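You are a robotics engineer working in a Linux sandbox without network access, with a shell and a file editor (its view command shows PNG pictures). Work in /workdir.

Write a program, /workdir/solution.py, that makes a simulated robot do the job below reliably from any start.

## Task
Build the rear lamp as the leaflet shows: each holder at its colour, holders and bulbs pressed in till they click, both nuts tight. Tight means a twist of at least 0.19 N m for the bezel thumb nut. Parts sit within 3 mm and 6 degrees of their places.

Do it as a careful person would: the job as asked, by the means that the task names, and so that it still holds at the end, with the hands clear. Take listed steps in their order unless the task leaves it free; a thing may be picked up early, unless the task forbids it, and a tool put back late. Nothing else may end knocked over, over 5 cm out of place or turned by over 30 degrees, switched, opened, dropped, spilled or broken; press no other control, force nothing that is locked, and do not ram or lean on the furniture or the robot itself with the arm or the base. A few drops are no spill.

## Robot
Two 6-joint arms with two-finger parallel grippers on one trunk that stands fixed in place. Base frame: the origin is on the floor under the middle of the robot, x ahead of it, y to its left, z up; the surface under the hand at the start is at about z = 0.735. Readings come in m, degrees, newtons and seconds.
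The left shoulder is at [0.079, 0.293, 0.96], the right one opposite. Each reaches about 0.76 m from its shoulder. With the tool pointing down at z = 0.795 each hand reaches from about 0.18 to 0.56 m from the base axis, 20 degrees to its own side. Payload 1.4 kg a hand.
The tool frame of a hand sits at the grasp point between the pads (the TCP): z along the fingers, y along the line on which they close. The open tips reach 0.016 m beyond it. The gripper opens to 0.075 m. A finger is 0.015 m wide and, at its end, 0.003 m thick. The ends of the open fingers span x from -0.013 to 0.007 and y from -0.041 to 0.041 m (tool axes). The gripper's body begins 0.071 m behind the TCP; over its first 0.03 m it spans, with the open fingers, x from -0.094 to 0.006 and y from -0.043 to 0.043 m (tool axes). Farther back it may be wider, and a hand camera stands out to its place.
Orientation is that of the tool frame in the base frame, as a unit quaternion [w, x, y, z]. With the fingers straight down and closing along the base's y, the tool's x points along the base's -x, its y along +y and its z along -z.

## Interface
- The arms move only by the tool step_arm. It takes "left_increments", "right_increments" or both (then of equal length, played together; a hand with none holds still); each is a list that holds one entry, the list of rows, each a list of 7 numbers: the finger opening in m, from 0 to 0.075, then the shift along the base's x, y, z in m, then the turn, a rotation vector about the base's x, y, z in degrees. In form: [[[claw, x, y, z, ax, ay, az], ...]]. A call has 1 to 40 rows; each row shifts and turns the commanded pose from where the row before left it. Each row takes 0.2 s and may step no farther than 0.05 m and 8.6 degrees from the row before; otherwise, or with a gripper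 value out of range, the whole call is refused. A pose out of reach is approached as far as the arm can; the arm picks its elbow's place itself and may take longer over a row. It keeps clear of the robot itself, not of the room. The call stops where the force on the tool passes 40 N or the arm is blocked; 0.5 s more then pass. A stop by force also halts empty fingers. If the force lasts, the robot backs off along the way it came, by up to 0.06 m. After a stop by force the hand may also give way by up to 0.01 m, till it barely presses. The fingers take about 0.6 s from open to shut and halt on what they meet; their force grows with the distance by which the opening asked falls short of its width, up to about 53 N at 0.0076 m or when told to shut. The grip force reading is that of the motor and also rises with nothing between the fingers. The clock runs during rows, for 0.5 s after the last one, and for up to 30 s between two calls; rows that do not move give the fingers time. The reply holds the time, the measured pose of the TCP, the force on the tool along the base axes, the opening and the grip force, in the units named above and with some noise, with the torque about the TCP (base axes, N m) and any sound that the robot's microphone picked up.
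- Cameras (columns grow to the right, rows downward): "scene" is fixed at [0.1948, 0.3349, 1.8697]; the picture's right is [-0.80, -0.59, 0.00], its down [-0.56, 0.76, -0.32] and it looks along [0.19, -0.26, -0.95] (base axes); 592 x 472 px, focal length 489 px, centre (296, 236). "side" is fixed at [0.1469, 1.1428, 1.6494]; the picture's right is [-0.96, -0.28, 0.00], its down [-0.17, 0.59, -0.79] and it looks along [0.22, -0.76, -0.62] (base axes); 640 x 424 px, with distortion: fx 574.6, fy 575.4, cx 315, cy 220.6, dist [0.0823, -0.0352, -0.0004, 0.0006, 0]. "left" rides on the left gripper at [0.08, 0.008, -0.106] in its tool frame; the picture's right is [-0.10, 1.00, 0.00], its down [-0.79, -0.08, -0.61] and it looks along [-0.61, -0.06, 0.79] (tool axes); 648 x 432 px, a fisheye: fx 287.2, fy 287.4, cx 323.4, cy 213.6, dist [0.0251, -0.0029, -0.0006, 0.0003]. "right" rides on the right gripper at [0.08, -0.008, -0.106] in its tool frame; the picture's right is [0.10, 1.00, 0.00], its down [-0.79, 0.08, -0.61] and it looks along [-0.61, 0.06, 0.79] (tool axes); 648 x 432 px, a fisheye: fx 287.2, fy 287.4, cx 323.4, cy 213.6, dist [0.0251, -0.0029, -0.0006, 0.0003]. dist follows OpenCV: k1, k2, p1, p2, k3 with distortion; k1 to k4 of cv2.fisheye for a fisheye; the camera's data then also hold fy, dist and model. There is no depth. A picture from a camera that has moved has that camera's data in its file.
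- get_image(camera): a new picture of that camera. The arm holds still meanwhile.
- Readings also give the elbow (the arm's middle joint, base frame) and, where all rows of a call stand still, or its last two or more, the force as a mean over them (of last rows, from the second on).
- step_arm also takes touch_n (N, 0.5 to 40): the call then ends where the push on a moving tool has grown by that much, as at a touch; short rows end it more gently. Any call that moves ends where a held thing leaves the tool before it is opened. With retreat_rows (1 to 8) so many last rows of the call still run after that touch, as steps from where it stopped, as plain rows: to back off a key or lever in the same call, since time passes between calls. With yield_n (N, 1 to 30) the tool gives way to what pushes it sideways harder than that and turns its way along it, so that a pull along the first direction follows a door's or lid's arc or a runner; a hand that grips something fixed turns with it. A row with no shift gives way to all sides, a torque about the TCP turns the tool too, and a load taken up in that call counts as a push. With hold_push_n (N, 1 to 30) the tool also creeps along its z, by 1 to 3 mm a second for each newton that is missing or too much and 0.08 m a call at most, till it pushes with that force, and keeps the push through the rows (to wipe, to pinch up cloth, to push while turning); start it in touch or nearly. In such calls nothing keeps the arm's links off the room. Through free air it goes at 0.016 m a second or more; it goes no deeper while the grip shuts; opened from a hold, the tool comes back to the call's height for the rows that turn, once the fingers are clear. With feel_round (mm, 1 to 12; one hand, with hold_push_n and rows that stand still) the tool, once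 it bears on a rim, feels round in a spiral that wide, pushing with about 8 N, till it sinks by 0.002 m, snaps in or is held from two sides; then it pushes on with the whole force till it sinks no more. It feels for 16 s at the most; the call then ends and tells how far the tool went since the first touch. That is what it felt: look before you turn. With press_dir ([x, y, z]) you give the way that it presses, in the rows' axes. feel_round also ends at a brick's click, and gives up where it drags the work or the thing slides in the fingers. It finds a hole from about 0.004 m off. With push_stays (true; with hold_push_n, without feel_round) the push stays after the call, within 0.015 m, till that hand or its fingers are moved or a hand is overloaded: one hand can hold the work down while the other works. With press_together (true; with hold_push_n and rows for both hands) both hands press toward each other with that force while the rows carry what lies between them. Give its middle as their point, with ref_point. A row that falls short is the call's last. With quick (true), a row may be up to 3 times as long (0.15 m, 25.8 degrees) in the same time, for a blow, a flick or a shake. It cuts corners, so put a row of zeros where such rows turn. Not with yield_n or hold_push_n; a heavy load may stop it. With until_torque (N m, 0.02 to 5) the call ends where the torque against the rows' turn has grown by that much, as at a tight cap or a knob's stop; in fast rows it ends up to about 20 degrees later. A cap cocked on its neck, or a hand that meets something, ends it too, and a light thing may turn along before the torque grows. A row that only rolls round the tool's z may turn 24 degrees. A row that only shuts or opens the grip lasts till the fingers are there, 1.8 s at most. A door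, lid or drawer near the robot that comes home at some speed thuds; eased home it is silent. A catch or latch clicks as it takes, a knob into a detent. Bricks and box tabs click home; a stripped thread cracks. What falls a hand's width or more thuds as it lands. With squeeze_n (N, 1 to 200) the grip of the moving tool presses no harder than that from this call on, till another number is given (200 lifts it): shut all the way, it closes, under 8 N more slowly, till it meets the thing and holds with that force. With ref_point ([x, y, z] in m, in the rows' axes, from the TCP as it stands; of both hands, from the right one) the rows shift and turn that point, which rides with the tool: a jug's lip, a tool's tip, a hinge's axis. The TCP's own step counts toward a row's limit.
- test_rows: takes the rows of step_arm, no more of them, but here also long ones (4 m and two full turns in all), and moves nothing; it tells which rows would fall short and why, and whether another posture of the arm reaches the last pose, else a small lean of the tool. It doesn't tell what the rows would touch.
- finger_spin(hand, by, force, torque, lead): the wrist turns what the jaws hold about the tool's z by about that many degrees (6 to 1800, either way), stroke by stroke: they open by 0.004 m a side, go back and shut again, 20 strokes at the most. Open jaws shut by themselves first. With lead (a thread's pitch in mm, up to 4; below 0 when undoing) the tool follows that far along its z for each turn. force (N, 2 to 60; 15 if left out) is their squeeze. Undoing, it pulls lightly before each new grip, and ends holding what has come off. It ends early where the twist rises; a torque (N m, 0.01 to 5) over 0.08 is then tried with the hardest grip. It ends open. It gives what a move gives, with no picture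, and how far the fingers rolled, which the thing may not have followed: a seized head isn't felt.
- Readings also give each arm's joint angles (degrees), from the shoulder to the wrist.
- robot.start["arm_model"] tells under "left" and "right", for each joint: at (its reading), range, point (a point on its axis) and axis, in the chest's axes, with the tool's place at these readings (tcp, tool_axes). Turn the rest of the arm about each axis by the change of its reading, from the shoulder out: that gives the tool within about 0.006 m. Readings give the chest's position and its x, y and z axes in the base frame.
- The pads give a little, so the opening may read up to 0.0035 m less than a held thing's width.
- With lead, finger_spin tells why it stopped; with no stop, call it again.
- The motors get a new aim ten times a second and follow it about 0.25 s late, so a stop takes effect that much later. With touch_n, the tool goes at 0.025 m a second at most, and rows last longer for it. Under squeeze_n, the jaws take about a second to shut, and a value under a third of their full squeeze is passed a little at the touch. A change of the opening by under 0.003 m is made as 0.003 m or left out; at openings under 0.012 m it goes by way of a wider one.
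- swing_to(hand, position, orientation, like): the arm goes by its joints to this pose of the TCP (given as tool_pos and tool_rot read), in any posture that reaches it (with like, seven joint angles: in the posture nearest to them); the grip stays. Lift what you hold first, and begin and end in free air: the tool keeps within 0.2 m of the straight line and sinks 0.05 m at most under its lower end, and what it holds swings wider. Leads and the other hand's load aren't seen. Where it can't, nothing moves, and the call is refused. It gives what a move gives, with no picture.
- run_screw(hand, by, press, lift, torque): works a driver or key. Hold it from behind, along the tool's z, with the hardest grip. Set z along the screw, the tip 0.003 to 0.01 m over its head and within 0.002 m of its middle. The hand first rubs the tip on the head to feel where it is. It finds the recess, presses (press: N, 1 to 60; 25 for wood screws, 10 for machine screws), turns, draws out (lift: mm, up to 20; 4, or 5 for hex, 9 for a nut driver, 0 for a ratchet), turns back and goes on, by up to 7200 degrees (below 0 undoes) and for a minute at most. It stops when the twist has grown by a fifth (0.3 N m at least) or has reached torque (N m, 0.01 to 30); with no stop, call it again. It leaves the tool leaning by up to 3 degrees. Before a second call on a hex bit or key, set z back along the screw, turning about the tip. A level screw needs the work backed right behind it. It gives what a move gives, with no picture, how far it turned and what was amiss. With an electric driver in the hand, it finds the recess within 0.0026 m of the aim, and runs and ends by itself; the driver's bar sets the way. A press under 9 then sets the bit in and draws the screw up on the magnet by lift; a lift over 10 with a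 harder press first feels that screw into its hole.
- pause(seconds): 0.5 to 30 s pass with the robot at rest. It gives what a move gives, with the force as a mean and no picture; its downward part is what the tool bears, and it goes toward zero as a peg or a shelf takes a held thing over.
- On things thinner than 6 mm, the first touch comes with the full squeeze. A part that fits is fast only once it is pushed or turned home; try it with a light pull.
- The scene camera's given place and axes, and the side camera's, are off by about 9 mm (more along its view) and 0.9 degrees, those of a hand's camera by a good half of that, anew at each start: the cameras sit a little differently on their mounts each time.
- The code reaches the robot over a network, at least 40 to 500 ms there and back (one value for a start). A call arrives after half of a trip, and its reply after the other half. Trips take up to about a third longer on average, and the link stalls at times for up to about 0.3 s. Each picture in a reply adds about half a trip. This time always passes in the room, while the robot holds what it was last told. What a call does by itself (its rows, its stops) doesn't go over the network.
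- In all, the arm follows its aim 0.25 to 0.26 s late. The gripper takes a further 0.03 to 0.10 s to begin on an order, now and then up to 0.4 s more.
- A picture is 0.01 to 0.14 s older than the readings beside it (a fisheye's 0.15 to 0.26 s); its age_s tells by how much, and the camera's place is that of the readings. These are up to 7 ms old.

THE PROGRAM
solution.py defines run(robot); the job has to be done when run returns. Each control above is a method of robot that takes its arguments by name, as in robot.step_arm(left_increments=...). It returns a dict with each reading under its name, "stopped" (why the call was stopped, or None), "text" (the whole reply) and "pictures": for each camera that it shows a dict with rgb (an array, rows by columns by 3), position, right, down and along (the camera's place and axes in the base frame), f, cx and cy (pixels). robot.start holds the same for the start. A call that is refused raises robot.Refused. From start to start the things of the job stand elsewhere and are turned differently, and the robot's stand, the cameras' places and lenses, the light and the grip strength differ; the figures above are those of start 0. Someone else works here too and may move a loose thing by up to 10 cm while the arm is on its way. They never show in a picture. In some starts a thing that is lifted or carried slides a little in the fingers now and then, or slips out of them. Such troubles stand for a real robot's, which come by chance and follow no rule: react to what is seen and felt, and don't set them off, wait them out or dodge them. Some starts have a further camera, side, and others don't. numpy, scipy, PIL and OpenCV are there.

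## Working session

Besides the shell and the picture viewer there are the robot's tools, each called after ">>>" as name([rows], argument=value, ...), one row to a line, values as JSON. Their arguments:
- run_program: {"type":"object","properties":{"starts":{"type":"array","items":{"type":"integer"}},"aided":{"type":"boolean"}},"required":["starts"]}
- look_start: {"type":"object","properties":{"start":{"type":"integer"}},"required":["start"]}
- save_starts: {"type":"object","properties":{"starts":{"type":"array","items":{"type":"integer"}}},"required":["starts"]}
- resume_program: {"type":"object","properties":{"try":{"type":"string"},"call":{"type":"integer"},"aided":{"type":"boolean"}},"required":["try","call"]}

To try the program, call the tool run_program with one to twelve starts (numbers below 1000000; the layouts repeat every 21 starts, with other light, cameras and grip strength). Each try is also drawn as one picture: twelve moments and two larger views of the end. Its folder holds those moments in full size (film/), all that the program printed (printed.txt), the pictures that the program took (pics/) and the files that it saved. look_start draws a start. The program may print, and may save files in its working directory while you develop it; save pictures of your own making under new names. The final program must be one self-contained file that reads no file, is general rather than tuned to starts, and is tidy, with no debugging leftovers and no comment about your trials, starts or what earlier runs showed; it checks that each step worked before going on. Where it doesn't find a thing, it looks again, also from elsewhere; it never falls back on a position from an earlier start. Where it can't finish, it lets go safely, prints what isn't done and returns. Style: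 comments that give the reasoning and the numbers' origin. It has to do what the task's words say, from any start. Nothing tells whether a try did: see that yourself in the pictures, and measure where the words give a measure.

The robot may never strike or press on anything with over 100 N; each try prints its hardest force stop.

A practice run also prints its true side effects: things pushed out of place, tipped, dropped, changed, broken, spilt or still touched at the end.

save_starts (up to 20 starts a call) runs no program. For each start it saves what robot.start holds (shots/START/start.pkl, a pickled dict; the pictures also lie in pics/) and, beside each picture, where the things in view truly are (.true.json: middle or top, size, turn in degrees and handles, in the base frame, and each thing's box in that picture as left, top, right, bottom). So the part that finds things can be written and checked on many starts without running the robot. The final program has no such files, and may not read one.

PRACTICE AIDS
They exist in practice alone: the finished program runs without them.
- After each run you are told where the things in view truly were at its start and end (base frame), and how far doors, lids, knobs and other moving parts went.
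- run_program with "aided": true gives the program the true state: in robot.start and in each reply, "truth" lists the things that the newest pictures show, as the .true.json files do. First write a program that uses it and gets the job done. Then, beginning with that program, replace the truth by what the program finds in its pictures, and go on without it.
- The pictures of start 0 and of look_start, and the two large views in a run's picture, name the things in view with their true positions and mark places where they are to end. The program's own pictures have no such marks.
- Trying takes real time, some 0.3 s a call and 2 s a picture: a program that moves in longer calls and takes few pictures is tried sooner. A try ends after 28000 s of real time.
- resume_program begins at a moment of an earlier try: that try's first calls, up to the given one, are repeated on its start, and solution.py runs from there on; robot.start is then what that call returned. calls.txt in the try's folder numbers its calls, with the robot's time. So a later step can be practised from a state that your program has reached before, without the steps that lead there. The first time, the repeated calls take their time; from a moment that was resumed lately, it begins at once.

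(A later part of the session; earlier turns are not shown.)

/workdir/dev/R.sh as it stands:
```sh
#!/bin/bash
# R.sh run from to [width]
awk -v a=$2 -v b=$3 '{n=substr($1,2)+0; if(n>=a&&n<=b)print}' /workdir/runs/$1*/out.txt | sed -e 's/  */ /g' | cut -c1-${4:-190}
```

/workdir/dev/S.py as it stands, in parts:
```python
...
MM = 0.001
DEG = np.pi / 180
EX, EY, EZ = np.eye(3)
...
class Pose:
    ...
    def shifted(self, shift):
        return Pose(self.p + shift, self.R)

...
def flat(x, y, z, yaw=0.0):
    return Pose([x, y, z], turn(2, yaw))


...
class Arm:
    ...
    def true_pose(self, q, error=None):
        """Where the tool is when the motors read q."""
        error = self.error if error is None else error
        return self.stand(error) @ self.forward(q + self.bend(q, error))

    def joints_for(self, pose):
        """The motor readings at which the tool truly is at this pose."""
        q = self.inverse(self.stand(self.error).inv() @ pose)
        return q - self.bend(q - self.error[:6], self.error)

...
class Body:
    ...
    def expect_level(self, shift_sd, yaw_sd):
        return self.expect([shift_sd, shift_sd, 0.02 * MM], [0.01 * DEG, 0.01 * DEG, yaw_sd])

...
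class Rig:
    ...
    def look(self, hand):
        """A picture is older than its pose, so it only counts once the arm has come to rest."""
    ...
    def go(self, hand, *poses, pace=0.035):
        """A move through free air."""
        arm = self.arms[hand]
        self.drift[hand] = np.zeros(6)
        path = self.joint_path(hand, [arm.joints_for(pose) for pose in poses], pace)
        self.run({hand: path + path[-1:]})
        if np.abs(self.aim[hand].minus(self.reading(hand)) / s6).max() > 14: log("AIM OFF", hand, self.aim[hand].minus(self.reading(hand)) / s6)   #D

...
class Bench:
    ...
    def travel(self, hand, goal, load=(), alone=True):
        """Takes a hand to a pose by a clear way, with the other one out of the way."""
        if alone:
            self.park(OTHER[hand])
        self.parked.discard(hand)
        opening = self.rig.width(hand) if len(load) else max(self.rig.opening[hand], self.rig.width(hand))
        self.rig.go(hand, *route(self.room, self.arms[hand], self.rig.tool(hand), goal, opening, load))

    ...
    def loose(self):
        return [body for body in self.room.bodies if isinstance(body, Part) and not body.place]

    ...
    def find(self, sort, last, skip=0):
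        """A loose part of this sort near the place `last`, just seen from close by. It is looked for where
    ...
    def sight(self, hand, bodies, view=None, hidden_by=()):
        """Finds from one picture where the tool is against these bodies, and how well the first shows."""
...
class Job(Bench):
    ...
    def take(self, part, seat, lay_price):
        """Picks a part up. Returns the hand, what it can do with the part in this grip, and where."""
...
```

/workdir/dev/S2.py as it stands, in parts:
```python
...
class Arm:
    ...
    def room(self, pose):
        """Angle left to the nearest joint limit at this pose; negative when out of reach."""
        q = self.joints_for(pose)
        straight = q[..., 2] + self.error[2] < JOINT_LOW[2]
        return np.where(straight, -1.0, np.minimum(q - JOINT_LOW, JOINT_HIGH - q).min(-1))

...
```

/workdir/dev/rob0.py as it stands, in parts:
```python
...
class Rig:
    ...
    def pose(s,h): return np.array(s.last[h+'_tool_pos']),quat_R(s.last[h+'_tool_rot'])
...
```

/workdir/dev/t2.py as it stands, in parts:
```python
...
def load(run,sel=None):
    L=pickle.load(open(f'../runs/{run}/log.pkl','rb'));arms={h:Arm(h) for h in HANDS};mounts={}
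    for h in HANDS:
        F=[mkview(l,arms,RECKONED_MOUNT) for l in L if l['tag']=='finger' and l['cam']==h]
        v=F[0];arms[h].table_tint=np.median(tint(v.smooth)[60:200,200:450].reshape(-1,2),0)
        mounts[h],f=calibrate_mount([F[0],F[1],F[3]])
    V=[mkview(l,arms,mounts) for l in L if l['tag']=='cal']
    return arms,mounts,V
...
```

>>> resume_program(try="030_start202", call=664, aided=true)

```text
start 202: the program crashed; ended at 1141 s after 23 calls; force stops 0; side effects: none; picture: runs/031_start202/film.png
truly, at the start (base frame, m): rear lamp housing middle [0.511, 0.08, 0.771], turned -88.0 degrees; reflector cup middle [0.487, 0.586, 0.756], turned -88.0 degrees; amber lens middle [0.584, 0.468, 0.763], turned -180.0 degrees; reflector cup middle [0.504, 0.504, 0.757], turned -114.0 degrees; red lens middle [0.677, 0.423, 0.754], turned -106.0 degrees; reflector cup middle [0.496, 0.392, 0.757], turned -180.0 degrees; red lens middle [0.582, 0.598, 0.76], turned 1.0 degrees; reflector cup middle [0.496, 0.316, 0.757], turned -180.0 degrees; clear lens middle [0.584, 0.392, 0.763], turned -180.0 degrees; lamp bezel middle [0.631, 0.093, 0.761], turned -87.0 degrees; orange bulb holder middle [0.468, -0.122, 0.746], turned 56.0 degrees; amber flasher bulb middle [0.564, -0.292, 0.754], turned 157.0 degrees; red bulb holder middle [0.43, -0.304, 0.747], turned -128.0 degrees; clear signal bulb middle [0.509, -0.462, 0.749], turned 19.0 degrees; blue bulb holder middle [0.386, -0.413, 0.747], turned -22.0 degrees; clear signal bulb middle [0.572, -0.371, 0.754], turned 2.0 degrees
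truly, at the end (base frame, m): rear lamp housing middle [0.294, -0.003, 0.771], turned -90.0 degrees; reflector cup middle [0.487, 0.586, 0.756], turned -88.0 degrees; amber lens middle [0.571, 0.496, 0.763], turned -180.0 degrees; reflector cup middle [0.294, -0.036, 0.768], turned 120.0 degrees; red lens middle [0.677, 0.423, 0.754], turned -106.0 degrees; reflector cup middle [0.294, 0.031, 0.768], turned -64.0 degrees; red lens middle [0.582, 0.598, 0.76], turned 1.0 degrees; reflector cup middle [0.295, 0.099, 0.768], turned -32.0 degrees; clear lens middle [0.584, 0.392, 0.763], turned -180.0 degrees; lamp bezel middle [0.631, 0.093, 0.761], turned -87.0 degrees; orange bulb holder middle [0.295, 0.099, 0.76], turned -91.0 degrees; amber flasher bulb middle [0.564, -0.292, 0.754], turned 157.0 degrees; red bulb holder middle [0.295, 0.031, 0.76], turned -84.0 degrees; clear signal bulb middle [0.509, -0.462, 0.749], turned 19.0 degrees; blue bulb holder middle [0.294, -0.037, 0.76], turned -93.0 degrees; clear signal bulb middle [0.572, -0.371, 0.755], turned 2.0 degrees
Traceback (most recent call last):
  File "solution.py", line 2568, in run
    if dbg.experiment(job, globals()): return   #D
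       ~~~~~~~~~~~~~~^^^^^^^^^^^^^^^^
  File "/workdir/dev/dbg.py", line 53, in experiment
    G['job']=job;exec(open('/workdir/tmp/exp.py').read(),G);return True
                 ~~~~^^^^^^^^^^^^^^^^^^^^^^^^^^^^^^^^^^^^^^
  File "<string>", line 8, in <module>
  File "solution.py", line 1421, in go
    self.run({hand: path + path[-1:]})
    ~~~~~~~~^^^^^^^^^^^^^^^^^^^^^^^^^^
  File "solution.py", line 1402, in run
    raise Trouble(f"a move was stopped ({stopped})")
<run_path>.Trouble: a move was stopped (out of reach)
```

```bash
cd /workdir && sort -n -t[ -k2 runs/031_start202/joints.txt runs/031_start202/out.txt | sed -e 's/  */ /g' | cut -c1-330
```

```text
[665] l raw [ -32.1 59.2 0. 42.4 80. 82. -104.8] inv [ 32.1 59.1 42.6 79.9 -7.9 -104.7] aim [ 32.3 59.4 41.4 81.2 -8. -104.9] lag [-2.1 1. 2.5 -0.3 0.3 0.1] F [-3. -2. -0.]
[666] l raw [ -32. 59.1 0. 44.4 79.1 82.1 -104.8] inv [ 32. 59.2 44.4 79.2 -7.8 -104.8] aim [ 32.3 57.8 45. 79.2 -8. -104.9] lag [-1.8 1.9 8.4 0.2 -0.7 0.2] F [3. 2. 0.]
[667] l raw [ -32. 59.1 0. 44.4 79.1 82.1 -104.8] inv [ 32. 59.2 44.4 79.2 -7.8 -104.8] aim [ 32.3 57.8 45. 79.2 -8. -104.9] lag [-1.8 1.9 8.4 0.2 -0.7 0.2] F [2. 1. 0.]
[668] sight q [ 31.99 59.14 44.37 79.17 -7.95 -104.81] 0.95 78 drift [-0.49 -1.82 -0.27 -0.05 0.12 -0.03] moved in tool [ 2.08 1.13 -0.31 -0.09 0.1 -0. ]
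[669] l raw [ -32. 60. 0. 39.9 81.4 82.1 -104.8] inv [ 32. 60.1 39.6 81.6 -7.9 -104.9] aim [ 32.3 60.1 40. 82. -8. -104.9] lag [-4.1 0.4 -1.2 -0.5 0.6 0.3] F [-3. -2. -0.]
[670] l raw [ -32. 60. 0. 39.9 81.4 82.1 -104.8] inv [ 32. 60.1 39.6 81.6 -7.9 -104.9] aim [ 32.3 60.1 40. 82. -8. -104.9] lag [-4.1 0.4 -1.2 -0.5 0.6 0.3] F [-2. -1. -0.]
[671] sight q [ 32.03 60.04 39.78 81.39 -7.96 -104.8 ] 0.95 84 drift [ 0.29 -1.84 0.16 0.01 -0.05 -0.06] moved in tool [ 1.93 -0.38 -0.04 0.15 0.02 0.05]
[672] l raw [ -32.1 62. 0. 36.1 83.6 82.1 -104.8] inv [ 32.1 62.1 36. 83.6 -7.9 -104.9] aim [ 32.3 61.9 36. 84.2 -8. -104.9] lag [-2.8 0.6 1.7 -0.2 0.3 0.2] F [-2. -1. -1.]
[673] l raw [ -32.1 62. 0. 36.1 83.6 82.1 -104.8] inv [ 32.1 62.1 36. 83.6 -7.9 -104.9] aim [ 32.3 61.9 36. 84.2 -8. -104.9] lag [-2.8 0.6 1.7 -0.2 0.3 0.2] F [-2. -1. -0.]
[674] sight q [ 32.08 62.1 35.89 83.65 -7.96 -104.83] 0.96 84 drift [ 0.4 -2.16 0.07 0. -0.03 -0.08] moved in tool [ 2.33 -0.06 -0.08 0.06 0.01 -0.01]
[675] l raw [ -32.1 63. 0. 33.4 85. 82.1 -104.8] inv [ 32.1 62.9 33.6 84.8 -7.9 -104.8] aim [ 32.3 63.2 33. 85.8 -8. -104.9] lag [-3.3 0.5 -0.1 -0.4 0.5 0.1] F [-2. -1. -1.]
[676] l raw [ -32.1 63. 0. 33.4 85. 82.1 -104.8] inv [ 32.1 62.9 33.6 84.8 -7.9 -104.8] aim [ 32.3 63.2 33. 85.8 -8. -104.9] lag [-3.3 0.5 -0.1 -0.4 0.5 0.1] F [-2. -1. -0.]
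[677] sight q [ 32.05 63.18 33.04 85.19 -7.94 -104.81] 0.97 88 drift [ 0.33 -2.21 0.2 0.02 -0.02 -0.09] moved in tool [ 2.49 0.72 0.02 -0.08 0.03 -0.11]
[678] l raw [ -32.1 64.8 0. 29.6 86.8 82.1 -104.8] inv [ 32. 65. 29.2 87.1 -7.9 -104.9] aim [ 32.3 64.6 30. 87.5 -8. -104.9] lag [-4.5 -0. 0.5 -0.5 0.6 0.3] F [-3. -2. -0.]
[679] l raw [ -32.1 64.8 0. 29.8 86.8 82.1 -104.8] inv [ 32. 64.7 29.9 86.8 -7.9 -104.8] aim [ 32.3 64.6 30. 87.5 -8. -104.9] lag [-3.6 0.3 1.4 -0.4 0.4 0.1] F [ 0. -0. -0.]
[680] sight q [ 32.09 64.97 29.51 86.98 -7.94 -104.82] 0.96 90 drift [ 0.41 -2.43 0.28 0.05 -0.03 -0.1 ] moved in tool [ 2.42 0.16 0.15 0.06 0.04 -0.1 ]
[681] l raw [ -32.1 65.4 0. 28.2 86.8 82.1 -104.9] inv [ 32.1 65.2 28.5 86.6 -7.9 -104.8] aim [ 32.3 65.9 27. 89.1 -8. -104.9] lag [-6.4 -2.2 0.5 -1. 1.4 0.1] F [-4. -3. -1.]
[682] l raw [ -32.1 65.3 0. 28.2 86.8 82.1 -104.9] inv [ 32.1 65.4 28.1 86.8 -7.9 -104.8] aim [ 32.3 65.9 27. 89.1 -8. -104.9] lag [-6.5 -2.3 0.3 -1. 1.4 0.1] F [-2. -1. -1.]
[683] sight q [ 32.16 65.38 28.1 86.85 -7.93 -104.89] 0.94 65 drift [ 1.46 -1.77 0.48 0.05 -0.11 -0.1 ] moved in tool [ 2.07 -0.81 0.5 0.14 0.01 -0.18]
[684] l raw [ -32.2 65.8 0. 27.6 86.8 82. -104.9] inv [ 32.2 65.5 28. 86.5 -8. -105. ] aim [ 32.3 67.3 24. 90.8 -8. -104.9] lag [-7. -2.6 2.3 -1. 1.7 0.2] F [0. 0. 0.]
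[685] l raw [ -32.2 65.8 0. 27.6 86.8 82. -104.9] inv [ 32.2 65.5 28.1 86.5 -8. -105. ] aim [ 32.3 67.3 24. 90.8 -8. -104.9] lag [-6.9 -2.6 2.3 -1. 1.7 0.2] F [1. 0. 0.]
[686] sight q [ 32.19 65.81 27.45 86.84 -8.03 -104.91] 0.95 58 drift [ 1.38 -1.63 0.2 0.03 -0.1 -0.12] moved in tool [ 1.92 -0.97 -0.02 0.05 0.01 -0.05]
[687] >> step_arm left hand out of reach, approached as far as the arm can: row 1 (row 1: joint 4 at its end (1 is at the shoulder); short by 0.004 m and 0.0 degrees)
[687] l raw [ -32.2 65.8 0. 27.6 86.8 82. -104.9] inv [ 32.2 65.5 28.1 86.5 -8. -105. ] aim [ 32.2 65.5 28.1 86.5 -8. -105. ] lag [0. 0. 0. 0. 0. 0.] F [1. 1. 0.]
```

```bash
cd /workdir && cat > tmp/exp.py <<'EOF'
rig=job.rig;arm=rig.arms['left']
log([(h,a.error[:6]/DEG) for h,a in rig.arms.items()])
part=job.find(('cup','grey'),np.array([0.48,0.59,0.75]))
job.take(part,job.housing.pose@flat(0.102,0,0.02),7)
q=np.array([20,60,50,45,0,0.])*DEG
p=arm.true_pose(q);p=p.shifted(EZ*(0.88-p.p[2]))
job.travel('left',p)
q=arm.joints_for(p)
for e in (45,40,36,33,30,27,24,21,24,27,30,33,36,40):
    q2=q.copy();q2[2]=e*DEG;q2[1]+=(q[2]-q2[2])*0.45;q2[3]+=(q[2]-q2[2])*0.55
    with suppress(Trouble): rig.go('left',arm.true_pose(q2))
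    v=rig.look('left');b=job.room.bodies[2];job.sight('left',[b.expect_level(0.01*MM,0.01*DEG)]+[p.expect_level(0.01*MM,0.01*DEG) for p in job.loose() if p.sort[0]=='lens'],v);rig.drift['left']*=0
EOF
python3 - <<'EOF'
import pickle
for s in (0,1):
    d=pickle.load(open(f'/workdir/shots/{s}/start.pkl','rb'))
    for h in ('left','right'): print([(j['at'],j['range']) for j in d['arm_model'][h]['joints']] if 'joints' in d['arm_model'][h] else d['arm_model'][h].keys())
EOF
```

```text
dict_keys(['at', 'range', 'point', 'axis', 'slides', 'tcp', 'tool_axes'])
dict_keys(['at', 'range', 'point', 'axis', 'slides', 'tcp', 'tool_axes'])
dict_keys(['at', 'range', 'point', 'axis', 'slides', 'tcp', 'tool_axes'])
dict_keys(['at', 'range', 'point', 'axis', 'slides', 'tcp', 'tool_axes'])
```

>>> resume_program(try="030_start202", call=664, aided=true)

```text
start 202: the program ran to its end; ended at 1178 s after 53 calls; force stops 0; side effects: rl reflector is still touched; picture: runs/032_start202/film.png
truly, at the start (base frame, m): rear lamp housing middle [0.511, 0.08, 0.771], turned -88.0 degrees; reflector cup middle [0.487, 0.586, 0.756], turned -88.0 degrees; amber lens middle [0.584, 0.468, 0.763], turned -180.0 degrees; reflector cup middle [0.504, 0.504, 0.757], turned -114.0 degrees; red lens middle [0.677, 0.423, 0.754], turned -106.0 degrees; reflector cup middle [0.496, 0.392, 0.757], turned -180.0 degrees; red lens middle [0.582, 0.598, 0.76], turned 1.0 degrees; reflector cup middle [0.496, 0.316, 0.757], turned -180.0 degrees; clear lens middle [0.584, 0.392, 0.763], turned -180.0 degrees; lamp bezel middle [0.631, 0.093, 0.761], turned -87.0 degrees; orange bulb holder middle [0.468, -0.122, 0.746], turned 56.0 degrees; amber flasher bulb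 middle [0.564, -0.292, 0.754], turned 157.0 degrees; red bulb holder middle [0.43, -0.304, 0.747], turned -128.0 degrees; clear signal bulb middle [0.509, -0.462, 0.749], turned 19.0 degrees; blue bulb holder middle [0.386, -0.413, 0.747], turned -22.0 degrees; clear signal bulb middle [0.572, -0.371, 0.754], turned 2.0 degrees
truly, at the end (base frame, m): rear lamp housing middle [0.294, -0.003, 0.771], turned -90.0 degrees; reflector cup middle [0.582, 0.486, 0.859], turned -4.0 degrees; amber lens middle [0.571, 0.496, 0.763], turned -180.0 degrees; reflector cup middle [0.294, -0.036, 0.768], turned 120.0 degrees; red lens middle [0.677, 0.423, 0.754], turned -106.0 degrees; reflector cup middle [0.294, 0.031, 0.768], turned -64.0 degrees; red lens middle [0.582, 0.598, 0.76], turned 1.0 degrees; reflector cup middle [0.295, 0.099, 0.768], turned -32.0 degrees; clear lens middle [0.584, 0.392, 0.763], turned -180.0 degrees; lamp bezel middle [0.631, 0.093, 0.761], turned -87.0 degrees; orange bulb holder middle [0.295, 0.099, 0.76], turned -91.0 degrees; amber flasher bulb middle [0.564, -0.292, 0.754], turned 157.0 degrees; red bulb holder middle [0.295, 0.031, 0.76], turned -84.0 degrees; clear signal bulb middle [0.509, -0.462, 0.749], turned 19.0 degrees; blue bulb holder middle [0.294, -0.037, 0.76], turned -93.0 degrees; clear signal bulb middle [0.572, -0.371, 0.755], turned 2.0 degrees
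```

```bash
cd /workdir && sort -n -t[ -k2 runs/032_start202/joints.txt runs/032_start202/out.txt | sed -e 's/  */ /g' -e 's/inv \[[^]]*\]//' | cut -c1-230
```

```text
[664] [('left', array([-0.02, 0.68, -0. , 1.38, 2.92, -0.36])), ('right', array([ 0.51, 0.33, 0.3 , -2.84, 1.22, 2.79]))]
[665] l raw [-22.1 58.5 0. 54.2 65.5 92.4 -86.9]  aim [ 22.5 58.3 54.2 66.2 2.7 -87.2] lag [-3.6 3.4 2.5 0.1 0.4 0.1] F [-3. -1. 0.]
[667] l raw [-36.8 56.8 0. 52.4 63.4 63.4 -75.5]  aim [ 36.9 55.8 52.8 63.6 -26.7 -75.4] lag [-0.5 0.3 7.1 0.2 -0.5 0.2] F [ 1. 1. -0.]
[669] l raw [-34.3 49.1 0. 68.1 36.3 87.9 0.5]  aim [34.2 48.1 68.5 36.5 -2. 0.7] lag [-0.1 -0.9 6.3 0.2 -0.4 0.1] F [ 0. 1. -0.]
[671] l raw [-33.2 64. 0. 37.6 70.3 112.1 75.4]  aim [33.2 62.9 39.4 69.8 22.2 75.7] lag [-2.7 -1.1 1.2 0. 0.1 0.4] F [-2. -1. -0.]
[672] found grey cup [479.32 592.59 754.65] tilt 16.47 merit 0.73 [ 0.06 0.08 -0.78]
[672] grip grey cup left cost 0.44 tilt 6.84 width 50.40 opening 61.40
[673] l raw [ -32.4 72.2 0. 26.1 84.9 82.7 -105.4]  aim [ 32.4 70.5 28.7 83.7 -7.6 -105.3] lag [-0.3 -1.6 3.7 0. -0.3 0.1] F [ 0. -0. 0.]
[674] lowered 42 [ 0.61 -0.26 -2.19 -0.32 0.28 -0.07] lag [-0.86 -1.36 5.89 0.32 -0.6 0.14]
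[674] l raw [ -32.4 71.1 0. 30.9 81.4 82.4 -105.4]  aim [ 32.3 68.2 35.2 79.1 -7.7 -105.2] lag [-0.9 -1.4 5.9 0.3 -0.6 0.1] F [ 1. 0. -1.]
[675] sight q [ 32.39 71.06 30.92 81.37 -7.66 -105.38] 0.90 150 drift [-1.22 -0.83 -0.67 0.06 0.1 -0.07] moved in tool [-1.18 1.32 -0.44 0.89 -1.97 0.17]
[676] lowered 22 [-0.58 0. 6.92 0.7 -0.73 0.31] lag [-0.41 -1.35 -1.06 -0.38 0.14 -0.16]
[676] l raw [ -32.9 71.2 0. 32.9 79.3 81. -105.9]  aim [ 32.9 71.3 33. 79.4 -9.2 -105.9] lag [-0.4 -1.3 -1.1 -0.4 0.1 -0.2] F [-4. -4. 1.]
[677] sight q [ 32.9 71.39 32.64 79.38 -9.04 -105.87] 0.92 150 drift [ 1.35 -2.97 1.38 -0.05 -0.14 -0.03] moved in tool [ 3.01 -2.8 1.21 1.43 -0.59 0.16]
[678] l raw [ -33.1 80.3 0. 19.3 85.4 80.5 -107.2]  aim [ 33.4 79.2 21.2 86. -9.5 -107.2] lag [-7.3 -1.2 2.2 -0.7 1.3 0.3] F [-0. -1. -1.]
[679] l raw [ -33.6 80. 0. 19.7 85.4 80.6 -107.3]  aim [ 33.7 78.2 22.8 86.5 -9.2 -107.1] lag [-10.8 -4.2 3.4 -1.1 2.1 0.3] F [-0. 0. -0.]
[680] l raw [ -33.5 78.3 0. 24. 85.9 80.6 -107.1]  aim [ 33.6 77.4 24.4 86.6 -9.1 -106.9] lag [-2.9 0.3 6.5 0.2 0.4 0.3] F [ 1. 1. -0.]
[681] l raw [ -33.4 79.7 0. 19.6 85.4 80.8 -107.1]  aim [ 33.5 77.5 23.4 85.3 -9. -106.8] lag [-8. -3.4 2.8 -0.7 1.6 0.3] F [ 2. -0. 0.]
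[682] hover 0 [-3.07 -1.3 3.28]
[682] l raw [ -33.4 78.2 0. 22.9 85.7 80.9 -107. ]  aim [ 33.5 77.2 25.1 85.5 -9. -106.7] lag [-4.9 -2.1 -0.4 -0.5 1. 0.3] F [0. 0. 0.]
[683] l raw [ -33.5 80.4 0. 20.9 85.4 80.7 -107.1]  aim [ 33.5 78.4 24.8 84. -9.2 -106.8] lag [-3.6 -1.6 0.5 -0.3 0.6 0.2] F [-0. 0. 0.]
[684] lowered 0 [-2.22 -1.99 -2.43 -0.3 0.53 -0.11] lag [-1.38 0.42 3.05 0.03 0.07 0.32]
[684] l raw [ -33.4 78.4 0. 26.1 82.2 80.7 -107.1]  aim [ 33.5 77.4 27.5 81.8 -9.2 -106.9] lag [-1.4 0.4 3. 0. 0.1 0.3] F [ 0. 1. -0.]
[685] l raw [ -33.4 78.2 0. 25.8 82.2 80.8 -106.9]  aim [ 33.5 77.4 27.5 81.8 -9.2 -106.9] lag [-3.2 -0.2 0. -0.2 0.3 0.1] F [-0. -0. 1.]
[686] l raw [ -33.4 78.2 0. 26. 82.2 80.8 -106.9]  aim [ 33.5 77.4 27.5 81.8 -9.2 -106.9] lag [-2.8 -0.1 0.5 -0.2 0.3 0.1] F [2. 1. 2.]
[686] shut 49.80 of 50.40 22.90 [-0.84 -1.45 0.05 -0.01 0.34 0.07]
[687] l raw [ -33.3 80. 0. 20.4 85.3 80.8 -106.9]  aim [ 33.5 78.4 23.2 85.1 -9.2 -106.8] lag [-5.4 -2.1 2.1 -0.5 0.9 0.2] F [-1. -1. -0.]
[688] SLID
[688] SLID? 0.34 0.52 [ 1.21 -0.3 6.03 -0.14 0.42 -0.02]
[688] in hand 0.52 [ 0.3 -0.3 0.1 -0.14 0.42 -0.02] TRUE d [ 5.6 -1.2 6.7] tilt 15 mine 18.9
[688] purpose home
[689] l raw [-20.1 60.5 0. 36.2 57.8 89.8 -0.2]  aim [20. 60. 37.3 57.7 0. 0. ] lag [-2.8 -1.6 -0.8 -0.1 0.6 0.2] F [-3. -1. -1.]
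[690] l raw [-20.1 58.2 0. 43.7 54.2 89.8 -0.2]  aim [20. 56.5 45. 53.5 0. 0. ] lag [ 0.7 -0.8 9.6 0.5 -1.1 0.1] F [4. 1. 0.]
[691] sight q [20.11 58.26 43.68 54.25 -0.3 -0.2 ] 1.00 64 drift [-0.17 0.94 -0.85 0.06 -0.03 0.14] moved in tool [-0.06 -0.44 -1.19 -0.04 0.09 0.11]
[692] l raw [-20.1 59.3 0. 38.9 56.4 89.8 -0.2]  aim [20. 58.8 40. 56.2 0. 0. ] lag [-2.7 -1.6 -1.4 -0.1 0.6 0.2] F [-5. -2. -1.]
[693] sight q [20.1 59.17 39.05 56.27 -0.27 -0.18] 1.00 59 drift [ 0.31 0.77 -0.18 0.08 -0.17 0.08] moved in tool [ 0.59 -0.58 -0.73 0.02 0.16 0.11]
[694] l raw [-20.1 60.9 0. 35.7 58.2 89.8 -0.2]  aim [20. 60.6 36. 58.4 0. 0. ] lag [-1.2 -1. 1.5 -0. 0.2 0.2] F [-5. -2. -1.]
[695] sight q [20.07 61. 35.52 58.26 -0.26 -0.17] 1.00 59 drift [-0.68 0.77 -0.77 0.04 -0.1 0.08] moved in tool [ 0.07 -0.64 -0.75 -0.06 0.11 0.11]
[696] l raw [-20.1 62.2 0. 32.7 59.8 89.8 -0.2]  aim [20. 61.9 33. 60.1 0. 0. ] lag [-1.7 -1.1 1. -0. 0.3 0.2] F [-4. -1. -1.]
[697] sight q [20.07 62.13 32.88 59.69 -0.27 -0.16] 1.00 58 drift [ 0.03 1.02 -0.31 0.06 -0.14 0.08] moved in tool [ 0.37 -0.66 -0.66 -0.04 0.12 0.12]
[698] l raw [-20.1 63.5 0. 29.8 61.4 89.8 -0.2]  aim [20. 63.3 30. 61.7 0. 0. ] lag [-1.5 -1.1 1.2 -0. 0.3 0.2] F [-4. -1. -1.]
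[699] sight q [20.09 63.31 30.26 61.17 -0.27 -0.18] 1.00 57 drift [-0.19 0.8 -0.39 0.06 -0.13 0.1 ] moved in tool [-0.17 -0.58 -0.41 -0.03 0.08 0.12]
[700] l raw [-20.1 64.7 0. 27.3 62.7 89.8 -0.2]  aim [20. 64.6 27. 63.4 0. 0. ] lag [-1.8 -1.2 1.4 -0.1 0.5 0.2] F [-3. -1. -1.]
[701] sight q [20.05 64.74 27.16 62.74 -0.26 -0.15] 1.00 58 drift [-0.8 0.86 -0.55 0.07 -0.12 0.13] moved in tool [-0.41 -0.61 -0.37 0.01 0.06 0.13]
[702] l raw [-20. 66.4 0. 23.5 64.7 89.8 -0.2]  aim [20. 66. 24. 65. 0. 0.] lag [-2.4 -1.1 1.1 0. 0.5 0.3] F [-2. -0. -1.]
[703] sight q [20.05 66.34 23.6 64.69 -0.27 -0.16] 1.00 58 drift [-1.44 0.62 -1.22 0.07 -0.12 0.1 ] moved in tool [-1.55 -0.87 -0.78 0.13 0.09 0.19]
[704] l raw [-20. 68.1 0. 19.9 66.7 89.7 -0.1]  aim [20. 67.3 21. 66.7 0. 0. ] lag [-2.3 -0.4 1.9 0.1 0.3 0.2] F [-2. -1. -0.]
[705] sight q [19.99 68.05 20.05 66.7 -0.3 -0.07] 1.00 58 drift [-3.21 0.73 -2.13 0.13 0.04 0.15] moved in tool [-3.67 -1.61 -0.98 0.13 0.01 0.11]
[706] l raw [-20. 68.1 0. 19.9 66.7 89.7 -0.1]  aim [20. 66. 24. 65. 0. 0.] lag [-2.9 -0.6 0.6 0.1 0.3 0.2] F [-1. -0. 0.]
[707] sight q [19.99 68.05 20.05 66.7 -0.3 -0.07] 1.00 58 drift [-3.18 0.74 -2.17 0.12 0.04 0.14] moved in tool [-3.67 -1.6 -1.01 0.12 0.01 0.1 ]
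[708] l raw [-20. 66.1 0. 25.6 64.1 89.8 -0.1]  aim [20. 64.6 27. 63.4 0. 0. ] lag [ 0.4 0.2 7.4 0.4 -0.7 0.1] F [3. 1. 0.]
[709] sight q [20.05 66.1 25.61 64.13 -0.23 -0.11] 1.00 59 drift [-1.22 0.42 -1.2 0.03 -0.08 0.11] moved in tool [-1.32 -1.02 -0.81 0.02 0.01 0.09]
[710] l raw [-20.1 64.6 0. 28.7 62.4 89.8 -0.1]  aim [20. 63.3 30. 61.7 0. 0. ] lag [ 0.3 -0.4 7.1 0.4 -0.7 0.1] F [ 3. 1. -0.]
[711] sight q [20.07 64.63 28.8 62.37 -0.25 -0.09] 1.00 59 drift [-0.62 0.44 -0.87 0.06 -0.05 0.08] moved in tool [-0.81 -0.48 -0.7 0.03 0.04 0.08]
[712] l raw [-20.1 63.4 0. 31.7 60.7 89.8 -0.1]  aim [20. 61.9 33. 60.1 0. 0. ] lag [ 0.2 -0.8 7.5 0.4 -0.5 0.1] F [4. 1. 1.]
[713] sight q [20.09 63.43 31.59 60.75 -0.24 -0.1 ] 1.00 60 drift [-0.35 0.25 -1.01 0.06 -0.09 0.06] moved in tool [-0.5 -0.2 -0.86 0.05 -0.02 0.08]
[714] l raw [-20.1 62.1 0. 34.3 59.4 89.8 -0.1]  aim [20. 60.6 36. 58.4 0. 0. ] lag [ 0.3 -0.8 5.9 0.4 -0.7 0.1] F [3. 1. 0.]
[715] sight q [20.12 62.07 34.3 59.41 -0.23 -0.12] 1.00 61 drift [-0.23 0.12 -0.73 0.03 -0.09 0.05] moved in tool [-0.22 -0.2 -0.89 0.02 0.08 0.09]
[716] l raw [-20.1 59.7 0. 39.5 56.5 89.8 -0.1]  aim [20. 58.8 40. 56.2 0. 0. ] lag [ 0.5 -0.2 6.8 0.4 -0.7 0.1] F [4. 1. 0.]
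[717] sight q [20.1 59.73 39.51 56.52 -0.25 -0.1 ] 1.00 62 drift [ 0.04 0.43 -0.88 0.04 -0.07 0.06] moved in tool [-0.22 -0.56 -0.93 0.01 0.08 0.09]
```

```bash
cd /workdir && dev/R.sh 030_start209 765 772; echo ...; dev/R.sh 030_start209 968 1078 | grep -v "SEAT ('lens', '\(amber\|red\)') -"; 
```

```text
[766] lowered 42 [-0.04 -2.48 -2.34 -0.35 0.16 -0.51] lag [ 1.84 0.59 -5.74 0.05 0.54 0.27]
[767] sight q [ -23.83 57.8 64.09 40.05 -4.69 -104.31] 0.33 76 drift [ 0.2 -0.36 0.42 0.1 0.05 0.02] moved in tool [-0.74 0.4 0.41 -0.25 -0.83 0.5 ]
[768] lowered 22 [-1.67 0.76 -0.4 0.35 0.37 0.35] lag [ 3.48 -0.2 -5.36 -0.32 0.17 -0.08]
[769] sight q [ -23.74 60.75 62.16 39.51 -4.71 -104.35] 0.27 76 drift [-0.51 -0.83 0.21 0.05 0.09 -0.03] moved in tool [ 0.76 0.52 -0.01 -0.16 -0.52 -0. ]
[769] TROUBLE the thing is no longer where it was
[769] at reach_for:2079 < pick_up:2102 < take:2249 < put_in:2270 < work:2542
...
[969] lowered 42 [ 1.19 -1.05 -0.44 0.05 0.28 0.01] lag [-3.64 1.43 -1.42 0.05 0.34 -0.06]
[970] sight q [ 1.46 74.11 28.1 49.68 7.54 9.41] 0.79 118 drift [ 0.71 -0.98 0.32 -0.03 -0.04 -0.15] moved in tool [-1.32 0.79 -0.52 0.46 -0.46 -0.35]
[971] lowered 22 [-3.06 0.42 -7.91 0.24 0.85 0.03] lag [-0.59 0.98 6.41 -0.2 -0.51 -0.09]
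[972] sight q [ 1.84 72.37 37.59 42.01 7.15 9.29] 0.73 116 drift [ 0.37 -0.86 -0.44 0.01 -0.02 -0.13] moved in tool [-1.32 -0.06 -0.37 -0.12 -0.22 0.08]
[976] hover 0 [ 0.27 -0.4 -0.33]
[978] lowered 0 [-0.91 0.88 -1.08 0.19 0.46 -0.07] lag [-2.26 -0.54 -1.18 -0.08 -0.06 0.1 ]
[980] shut 49.70 of 50.40 25.00 [-0.81 0.78 -1.89 0.22 0.46 -0.18]
[982] in hand 0.77 [-0.02 0.21 -0.1 -0.67 0.12 0.38] TRUE d [-3.5 2.2 -0.3] tilt 1 mine 0.6
[982] purpose home
[984] lowered 0 [ 0.35 -1.86 4.11 -0.52 -0.27 -0.4 ] lag [-4.54 -1.45 0.04 -0.13 -0.12 -0.06]
[985] in hand 0.74 [-0.45 0.31 0.14 -0.79 -1.69 0.43] TRUE d [-3.7 1.8 -0.5] tilt 5 mine 2.2
[985] sight q [-40.54 24.27 110.11 41.08 -29.08 -80.5 ] 0.49 106 drift [-0.25 0.09 -0.39 0.14 0.04 -0.04] moved in tool [-0.46 1.12 -0.65 -0.22 -0.15 -0.12]
[986] lowered 0 [-0.24 -1.52 2.32 -0.65 -0.04 0.05] lag [-4.35 0.09 -2.26 0.53 -0.07 -0.12]
[987] in hand 0.77 [-0.74 0.22 0.75 -0.68 -2.57 0.36] TRUE d [-3.6 1.8 0.2] tilt 3 mine 1.6
[987] sight q [-41.2 25.49 110.71 39.15 -27.68 -79.3 ] 0.58 85 drift [-0.09 -0.13 -0.17 0.2 0.05 -0.04] moved in tool [ 0.17 0.08 -0.09 -0.28 0.03 -0.24]
[989] hover 1 [-0.55 0.1 -0.59]
[990] push 44.00 0 -> [ 1.44 -0.59 2.44 -0.04 -0.33 0.23] [-0.05 -0.12 1.25] 
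[991] push 40.00 2 -> [ 0.7 -0.72 5.73 0.07 -0.24 0.36] [0.33 0.95 5.51] 
[992] push 52.00 0 -> [-0.8 0.99 -4.2 0.41 0.33 0.31] [-0.42 0.33 -1.11] 
[995] hover 0.50 [0.33 0.28 1.64]
[996] push 44.00 0 -> [-0.76 0.01 1.75 -0.03 0.05 0.05] [ 0.04 -0.02 1.19] 
[997] push 40.00 2 -> [-2.05 -0.71 1.21 -0.2 0.46 -0.22] [-1.19 0.46 2.88] 
[998] push 40.00 2.50 -> [-1.26 -0.61 1.2 -0.2 0.47 -0.22] [ 0.26 -0.31 3.18] 
[999] push 41.21 0 -> [-0.3 -0.47 0.42 -0.13 0.18 -0.12] [-0.4 0.46 -0.28] 
[1002] sight q [-41.67 23.33 107.95 44.89 -26.93 -78.98] 0.50 117 drift [-0.03 0.99 -0.07 0.03 -0.06 0.04] moved in tool [-2.57 1.48 1.26 0.21 0.06 0.16]
[1002] TROUBLE the lens does not sit right
[1002] at check_seat:2360 < assemble:2318 < put_in:2272 < work:2542
[1003] MOVED red lens [0.296, 0.033, 0.794] tilt 0 yaw -154.00
[1016] plate 6 0.85 [298.95 -4.27 735. ] -90.04 [0.45 0.43 0.36 0.04 0.09 0.11]
[1045] found red lens [299.49 31.22 793.31] tilt 0.08 merit 0.75 [-3.25 0.28 -0.21]
[1045] checkpoint 13 ('lens', 'red') t=1757.9 real=1528 cpu=143
[1051] found red lens [299.19 30.76 793.56] tilt 0.14 merit 0.78 [-0.3 -0.46 0.24]
[1052] checkpoint 14 ('lens', 'red') t=1776.4 real=1539 cpu=145
[1060] found red lens [550.45 595.27 758.64] tilt 12.12 merit 0.88 [ 0.26 -0.65 -1.24]
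[1060] grip red lens left cost 1.49 tilt 20.34 width 50.40 opening 61.40
[1062] lowered 42 [ 0.76 -1.51 -0.37 -0.27 0.26 -0.09] lag [-5.05 2.18 0.45 -0.02 0.12 0.09]
[1063] sight q [31.61 71.68 29.23 61.02 8.73 34.16] 0.81 117 drift [ 1.05 -0.57 0.3 -0.06 -0.14 -0.14] moved in tool [-0.57 0.79 -1.01 -0.88 -0.11 0.33]
[1064] lowered 22 [-0.7 1.19 2.92 -0.11 -0.4 -0.03] lag [-4.42 1. -2.44 0.09 0.52 0.11]
[1065] sight q [31.61 72.24 31.78 57.86 9.43 34.06] 0.75 118 drift [ 0.46 -0.76 0.25 -0.1 -0.06 -0.1 ] moved in tool [-0.99 -1.2 -0.57 -0.1 0.08 0.26]
[1068] hover 0.50 [ 0.02 -0.66 -0.02]
[1070] lowered 0 [ 1.87 1.84 7.74 0.52 -0.6 -0. ] lag [-2.22 -0.77 -2.5 -0.28 0.45 0.04]
[1071] lowered 0 [ 0.27 -0.32 -0.31 -0.08 0.27 0.04] lag [-2.47 -0.44 -2.23 -0.21 0.19 -0. ]
[1073] shut 50.00 of 50.40 25.00 [-0.42 -1.16 -2.7 -0.29 0.39 0.03]
[1075] SLID? 0.39 0.72 [-0.14 0.02 -3.49 -0.54 0.41 0.31]
[1075] SLID
[1075] in hand 0.72 [ 0.81 0.02 -0.65 -0.54 0.41 0.31] TRUE d [-3.6 3. 0. ] tilt 12 mine 12.0
[1075] purpose home
[1076] >> step_arm left hand out of reach, approached as far as the arm can: row 3 (row 3: the arm can't take that pose from this posture; short by 0.012 m and 3.0 degrees)
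[1076] TROUBLE a move was stopped (out of reach)
[1076] at run:1401 < go:1420 < travel:1821 < line_up:2291 < assemble:2305 < put_in:2272 < work:2542
[1077] MOVED red lens [0.548, 0.573, 0.818] tilt 12 yaw 43.00
```

```bash
cd /workdir && dev/R.sh 030_start209 1395 1472 | grep -v found; echo; dev/R.sh 030_start209 1505 1712 | grep -v "plate\|SEAT"
```

```text
[1395] push 64.00 2 -> [-0.11 0.33 0.51 0.24 0.1 0.27] [-0.36 0.03 0.14] 
[1396] push 58.00 2 -> [-0.28 0.87 2.35 0.24 0.1 0.27] [-0.16 -0.27 3.27] 
[1397] push 60.34 0 -> [-0.3 0.49 0.3 -0. -0. -0. ] [-0.37 -0.32 -1.08] 
[1400] regrip 23.40 [-0.48 -1.92 1.41 -0.13 -0.67 0.98] 0.03
[1401] twist [ 0.86 -1.83 1.14 0.6 0.68 0.89] [-0.13, -0.36, 0.03] [-1.2 -0.2 -0.2] 2396.40
[1404] regrip 23.40 [-0.54 -1.77 2.33 0.25 -0.41 0.73] 0.03
[1405] twist [ 0.83 -1.43 2.12 0.77 0.38 0.89] [-0.09, -0.34, 0.04] [-1.4 -0.1 1.2] 2411.50
[1408] regrip 23.40 [-0.15 -1.43 1.79 -0.07 -0.53 0.98] 0.04
[1409] twist [ 1.16 -1.24 1.35 0.5 0.62 1.14] [-0.06, -0.35, 0.03] [-0.5 0.5 -0.2] 2426.70
[1412] regrip 23.40 [-0.09 -1.42 2.12 -0.24 -0.72 0.83] 0.04
[1413] twist [ 1.05 -1.73 1.83 0.66 0.58 0.63] [-0.1, -0.34, 0.04] [-0.5 0.3 -2.8] 2442.00
[1416] regrip 23.40 [ 0.37 -1.45 1.96 0.14 -0.45 0.84] 0.02
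[1417] twist [ 0.96 -1.74 1.93 0.6 0.68 0.89] [-0.22, -0.4, 0.06] [-1.2 1. 0.4] 2457.30
[1420] regrip 23.40 [-0.6 -2.06 1.53 0.02 -0.14 0.37] 0.08
[1421] twist [ 1.14 -0.83 1.36 0.46 0.47 1.24] [-0.2, -0.39, 0.0] [-0.3 1.4 -0.6] 2472.60
[1424] regrip 23.40 [-0.07 -1.93 2.38 -0.03 -0.63 0.88] 0.03
[1425] twist [ 1.34 -1.54 2.01 0.81 0.54 1.24] [-0.25, -0.42, 0.01] [-0.9 0.8 0.4] 2487.90
[1428] regrip 23.40 [ 0.16 -1.26 2.14 0.29 -0.51 0.73] 0.07
[1429] twist [ 1.26 -1.55 2.13 0.6 0.68 1.04] [-0.22, -0.36, 0.06] [-0.9 1.4 -1.3] 2503.00
[1432] regrip 23.40 [-0.64 -2.05 2.25 -0.15 -0.33 0.22] 0.05
[1433] twist [ 1.94 -0.74 1.92 0.87 0.43 0.99] [-0.18, -0.35, 0.02] [ 0. 1.1 -0.8] 2518.10
[1436] regrip 23.40 [ 0.23 -1.93 2.28 -0.02 -0.64 0.73] 0.00
[1437] twist [ 1.75 -0.93 1.91 0.97 0.49 0.74] [-0.21, -0.32, 0.02] [-0.9 1.2 0.8] 2533.40
[1440] regrip 23.40 [ 0.64 -1.74 1.58 0.08 -0.59 0.84] 0.07
[1441] twist [ 1.44 -1.41 0.93 0.77 0.38 0.89] [-0.2, -0.38, 0.01] [-1.3 1. 0. ] 2548.40
[1444] regrip 23.40 [-0.18 -2.04 2.58 -0.03 -0.63 0.83] 0.04
[1445] twist [ 1.63 -0.63 2.03 0.82 0.28 1.14] [-0.21, -0.23, 0.04] [0.4 1.5 0.4] 2563.90
[1448] regrip 23.40 [ 0.04 -1.54 1.48 0.08 -0.6 0.84] 0.06
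[1449] >> step_arm stopped in row 22 (left hand): the torque grew by the amount asked; the commanded pose is now the measured one
[1449] twist [ 1.59 -0.7 1.08 0.62 -0.02 6.9 ] [0.0, -0.01, -0.03] [-0.6 1. -1.7] 2579.60
[1459] tighten [0.0, 0.1, 0.09, 0.13, 0.2, 0.15, 0.18, 0.24, 0.28, 0.21, 0.3]
[1460] push 59.30 0 -> [ 0.24 1.02 -0.09 -0.03 -0.25 0.21] [-0.67 -0.14 1.02] 
[1460] TROUBLE step_arm was refused: row 3 steps farther than a row can; nothing moved
[1460] at call:1374 < play:1389 < run:1399 < screw:2426 < assemble:2310 < put_in:2272 < work:2542
[1462] push 59.22 0 -> [ 0.1 0.75 0.31 -0.11 -0.03 0.61] [-0.5 0.05 0.69] 

[1512] found brass nut [299.58 158.37 796.5 ] tilt 0.76 merit 0.78 [-0.83 0. -6.52]
[1512] checkpoint 17 ('nut', 'brass') t=2697.3 real=4347 cpu=183
[1520] found brass nut [300.07 157.95 796.08] tilt 1.33 merit 0.87 [ 0.49 -0.42 -0.42]
[1520] TROUBLE there is no clear way for the arm
[1520] at route:1551 < travel:1821 < reach_for:2069 < make_fast:2332 < put_in:2269 < work:2542
[1561] found brass nut [300.14 158.52 796.32] tilt 0.43 merit 0.78 [ 0.37 0.52 -1.18]
[1561] checkpoint 17 ('nut', 'brass') t=2807.4 real=4428 cpu=193
[1569] found brass nut [299.79 157.83 795.98] tilt 1.83 merit 0.87 [-0.34 -0.69 -0.34]
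[1569] TROUBLE there is no clear way for the arm
[1569] at route:1551 < travel:1821 < reach_for:2069 < make_fast:2332 < put_in:2269 < work:2542
[1606] found brass nut [299.65 158.52 796.85] tilt 0.19 merit 0.80 [-0.08 0.48 -0.66]
[1606] checkpoint 17 ('nut', 'brass') t=2902.4 real=4499 cpu=203
[1614] found brass nut [299.99 158.29 796.05] tilt 0.84 merit 0.84 [ 0.33 -0.23 -0.79]
[1616] lowered 42 [-0.07 -0.21 1.71 -0.25 -0.04 0.18] lag [-0.03 0.47 -3.1 0.06 0.21 -0.95]
[1617] sight q [-30.83 17.63 113.56 50.01 0.55 -0.9 ] 0.60 63 drift [-0.72 0.29 0.22 0.13 0.12 -0.04] moved in tool [-1.44 0.17 0.13 -0.04 -0.24 -0.07]
[1618] lowered 22 [-0.23 0.47 1.06 -0.12 0.07 0.04] lag [ 0.19 0. -4.14 0.18 0.14 -0.99]
[1619] sight q [-30.77 20.04 115.72 45.47 0.57 -1.05] 0.38 63 drift [-0.7 -0.51 -0.07 0.12 0.02 -0.07] moved in tool [-0.02 0.72 -0.42 -0.04 -0.02 -0.04]
[1621] hover 1 [-0.08 0.29 0.04]
[1623] lowered 0 [-0.33 -0.28 -0.69 0.01 0.05 0.03] lag [-0.92 0.3 -2.6 0.4 -0.01 -1.11]
[1625] shut 24.10 of 24.00 28.50 [-0.63 -0.57 -1.1 0.04 0.16 -0.11]
[1628] regrip 23.40 [ 0.66 0.38 -0.18 -0.51 -0.25 2.41] 0.10
[1629] >> step_arm stopped in row 3 (left hand): the torque grew by the amount asked; the commanded pose is now the measured one
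[1629] twist [ 1.13 0.21 -0.11 -0.14 0.64 162.95] [-0.03, -0.07, -0.14] [ 1.4 -0.5 1.3] 2945.10
[1639] tighten [0.0, 0.12, 0.3, 0.34, 0.31, 0.38, 0.39, 0.35, 0.32, 0.26, 0.22]
[1640] push 56.32 0 -> [ 0.46 0.05 -0.1 0.14 -0.21 0. ] [0.97 0.44 2.39] 
[1643] regrip 23.80 [ 0.31 -0.22 -0.4 -0.25 -0. 4.02] 0.36
[1643] twist [ 0.31 -0.22 -0.4 -0.05 0.37 169.02] [0.01, -0.02, 0.36] [-1.4 0.1 1.8] 2965.60
[1653] tighten [0.0, 0.21, 0.22, 0.2, 0.16, 0.01, 0.11, 0.18, 0.31, 0.36, 0.4]
[1654] push 55.87 0 -> [ 0.25 0.15 -0.09 0.15 -0.2 0.11] [1.15 0.83 2.41] 
[1657] checkpoint 18 ('nut', 'brass') t=2984.1 real=4727 cpu=207
[1666] found brass nut [ 751.86 -245.48 746.26] tilt 0.04 merit 0.91 [-0.45 0.63 2.99]
[1666] TROUBLE the fingers cannot get at the brass nut
[1666] at take:2248 < put_in:2270 < work:2542
[1703] found brass nut [ 754.38 -244.04 744.47] tilt 1.72 merit 0.84 [ 2.53 1.44 -1.79]
[1703] checkpoint 18 ('nut', 'brass') t=3066.1 real=4785 cpu=213
[1711] found brass nut [ 756.1 -243.62 743.39] tilt 2.14 merit 0.92 [ 1.72 0.42 -1.08]
[1711] TROUBLE the fingers cannot get at the brass nut
[1711] at take:2248 < put_in:2270 < work:2542
```

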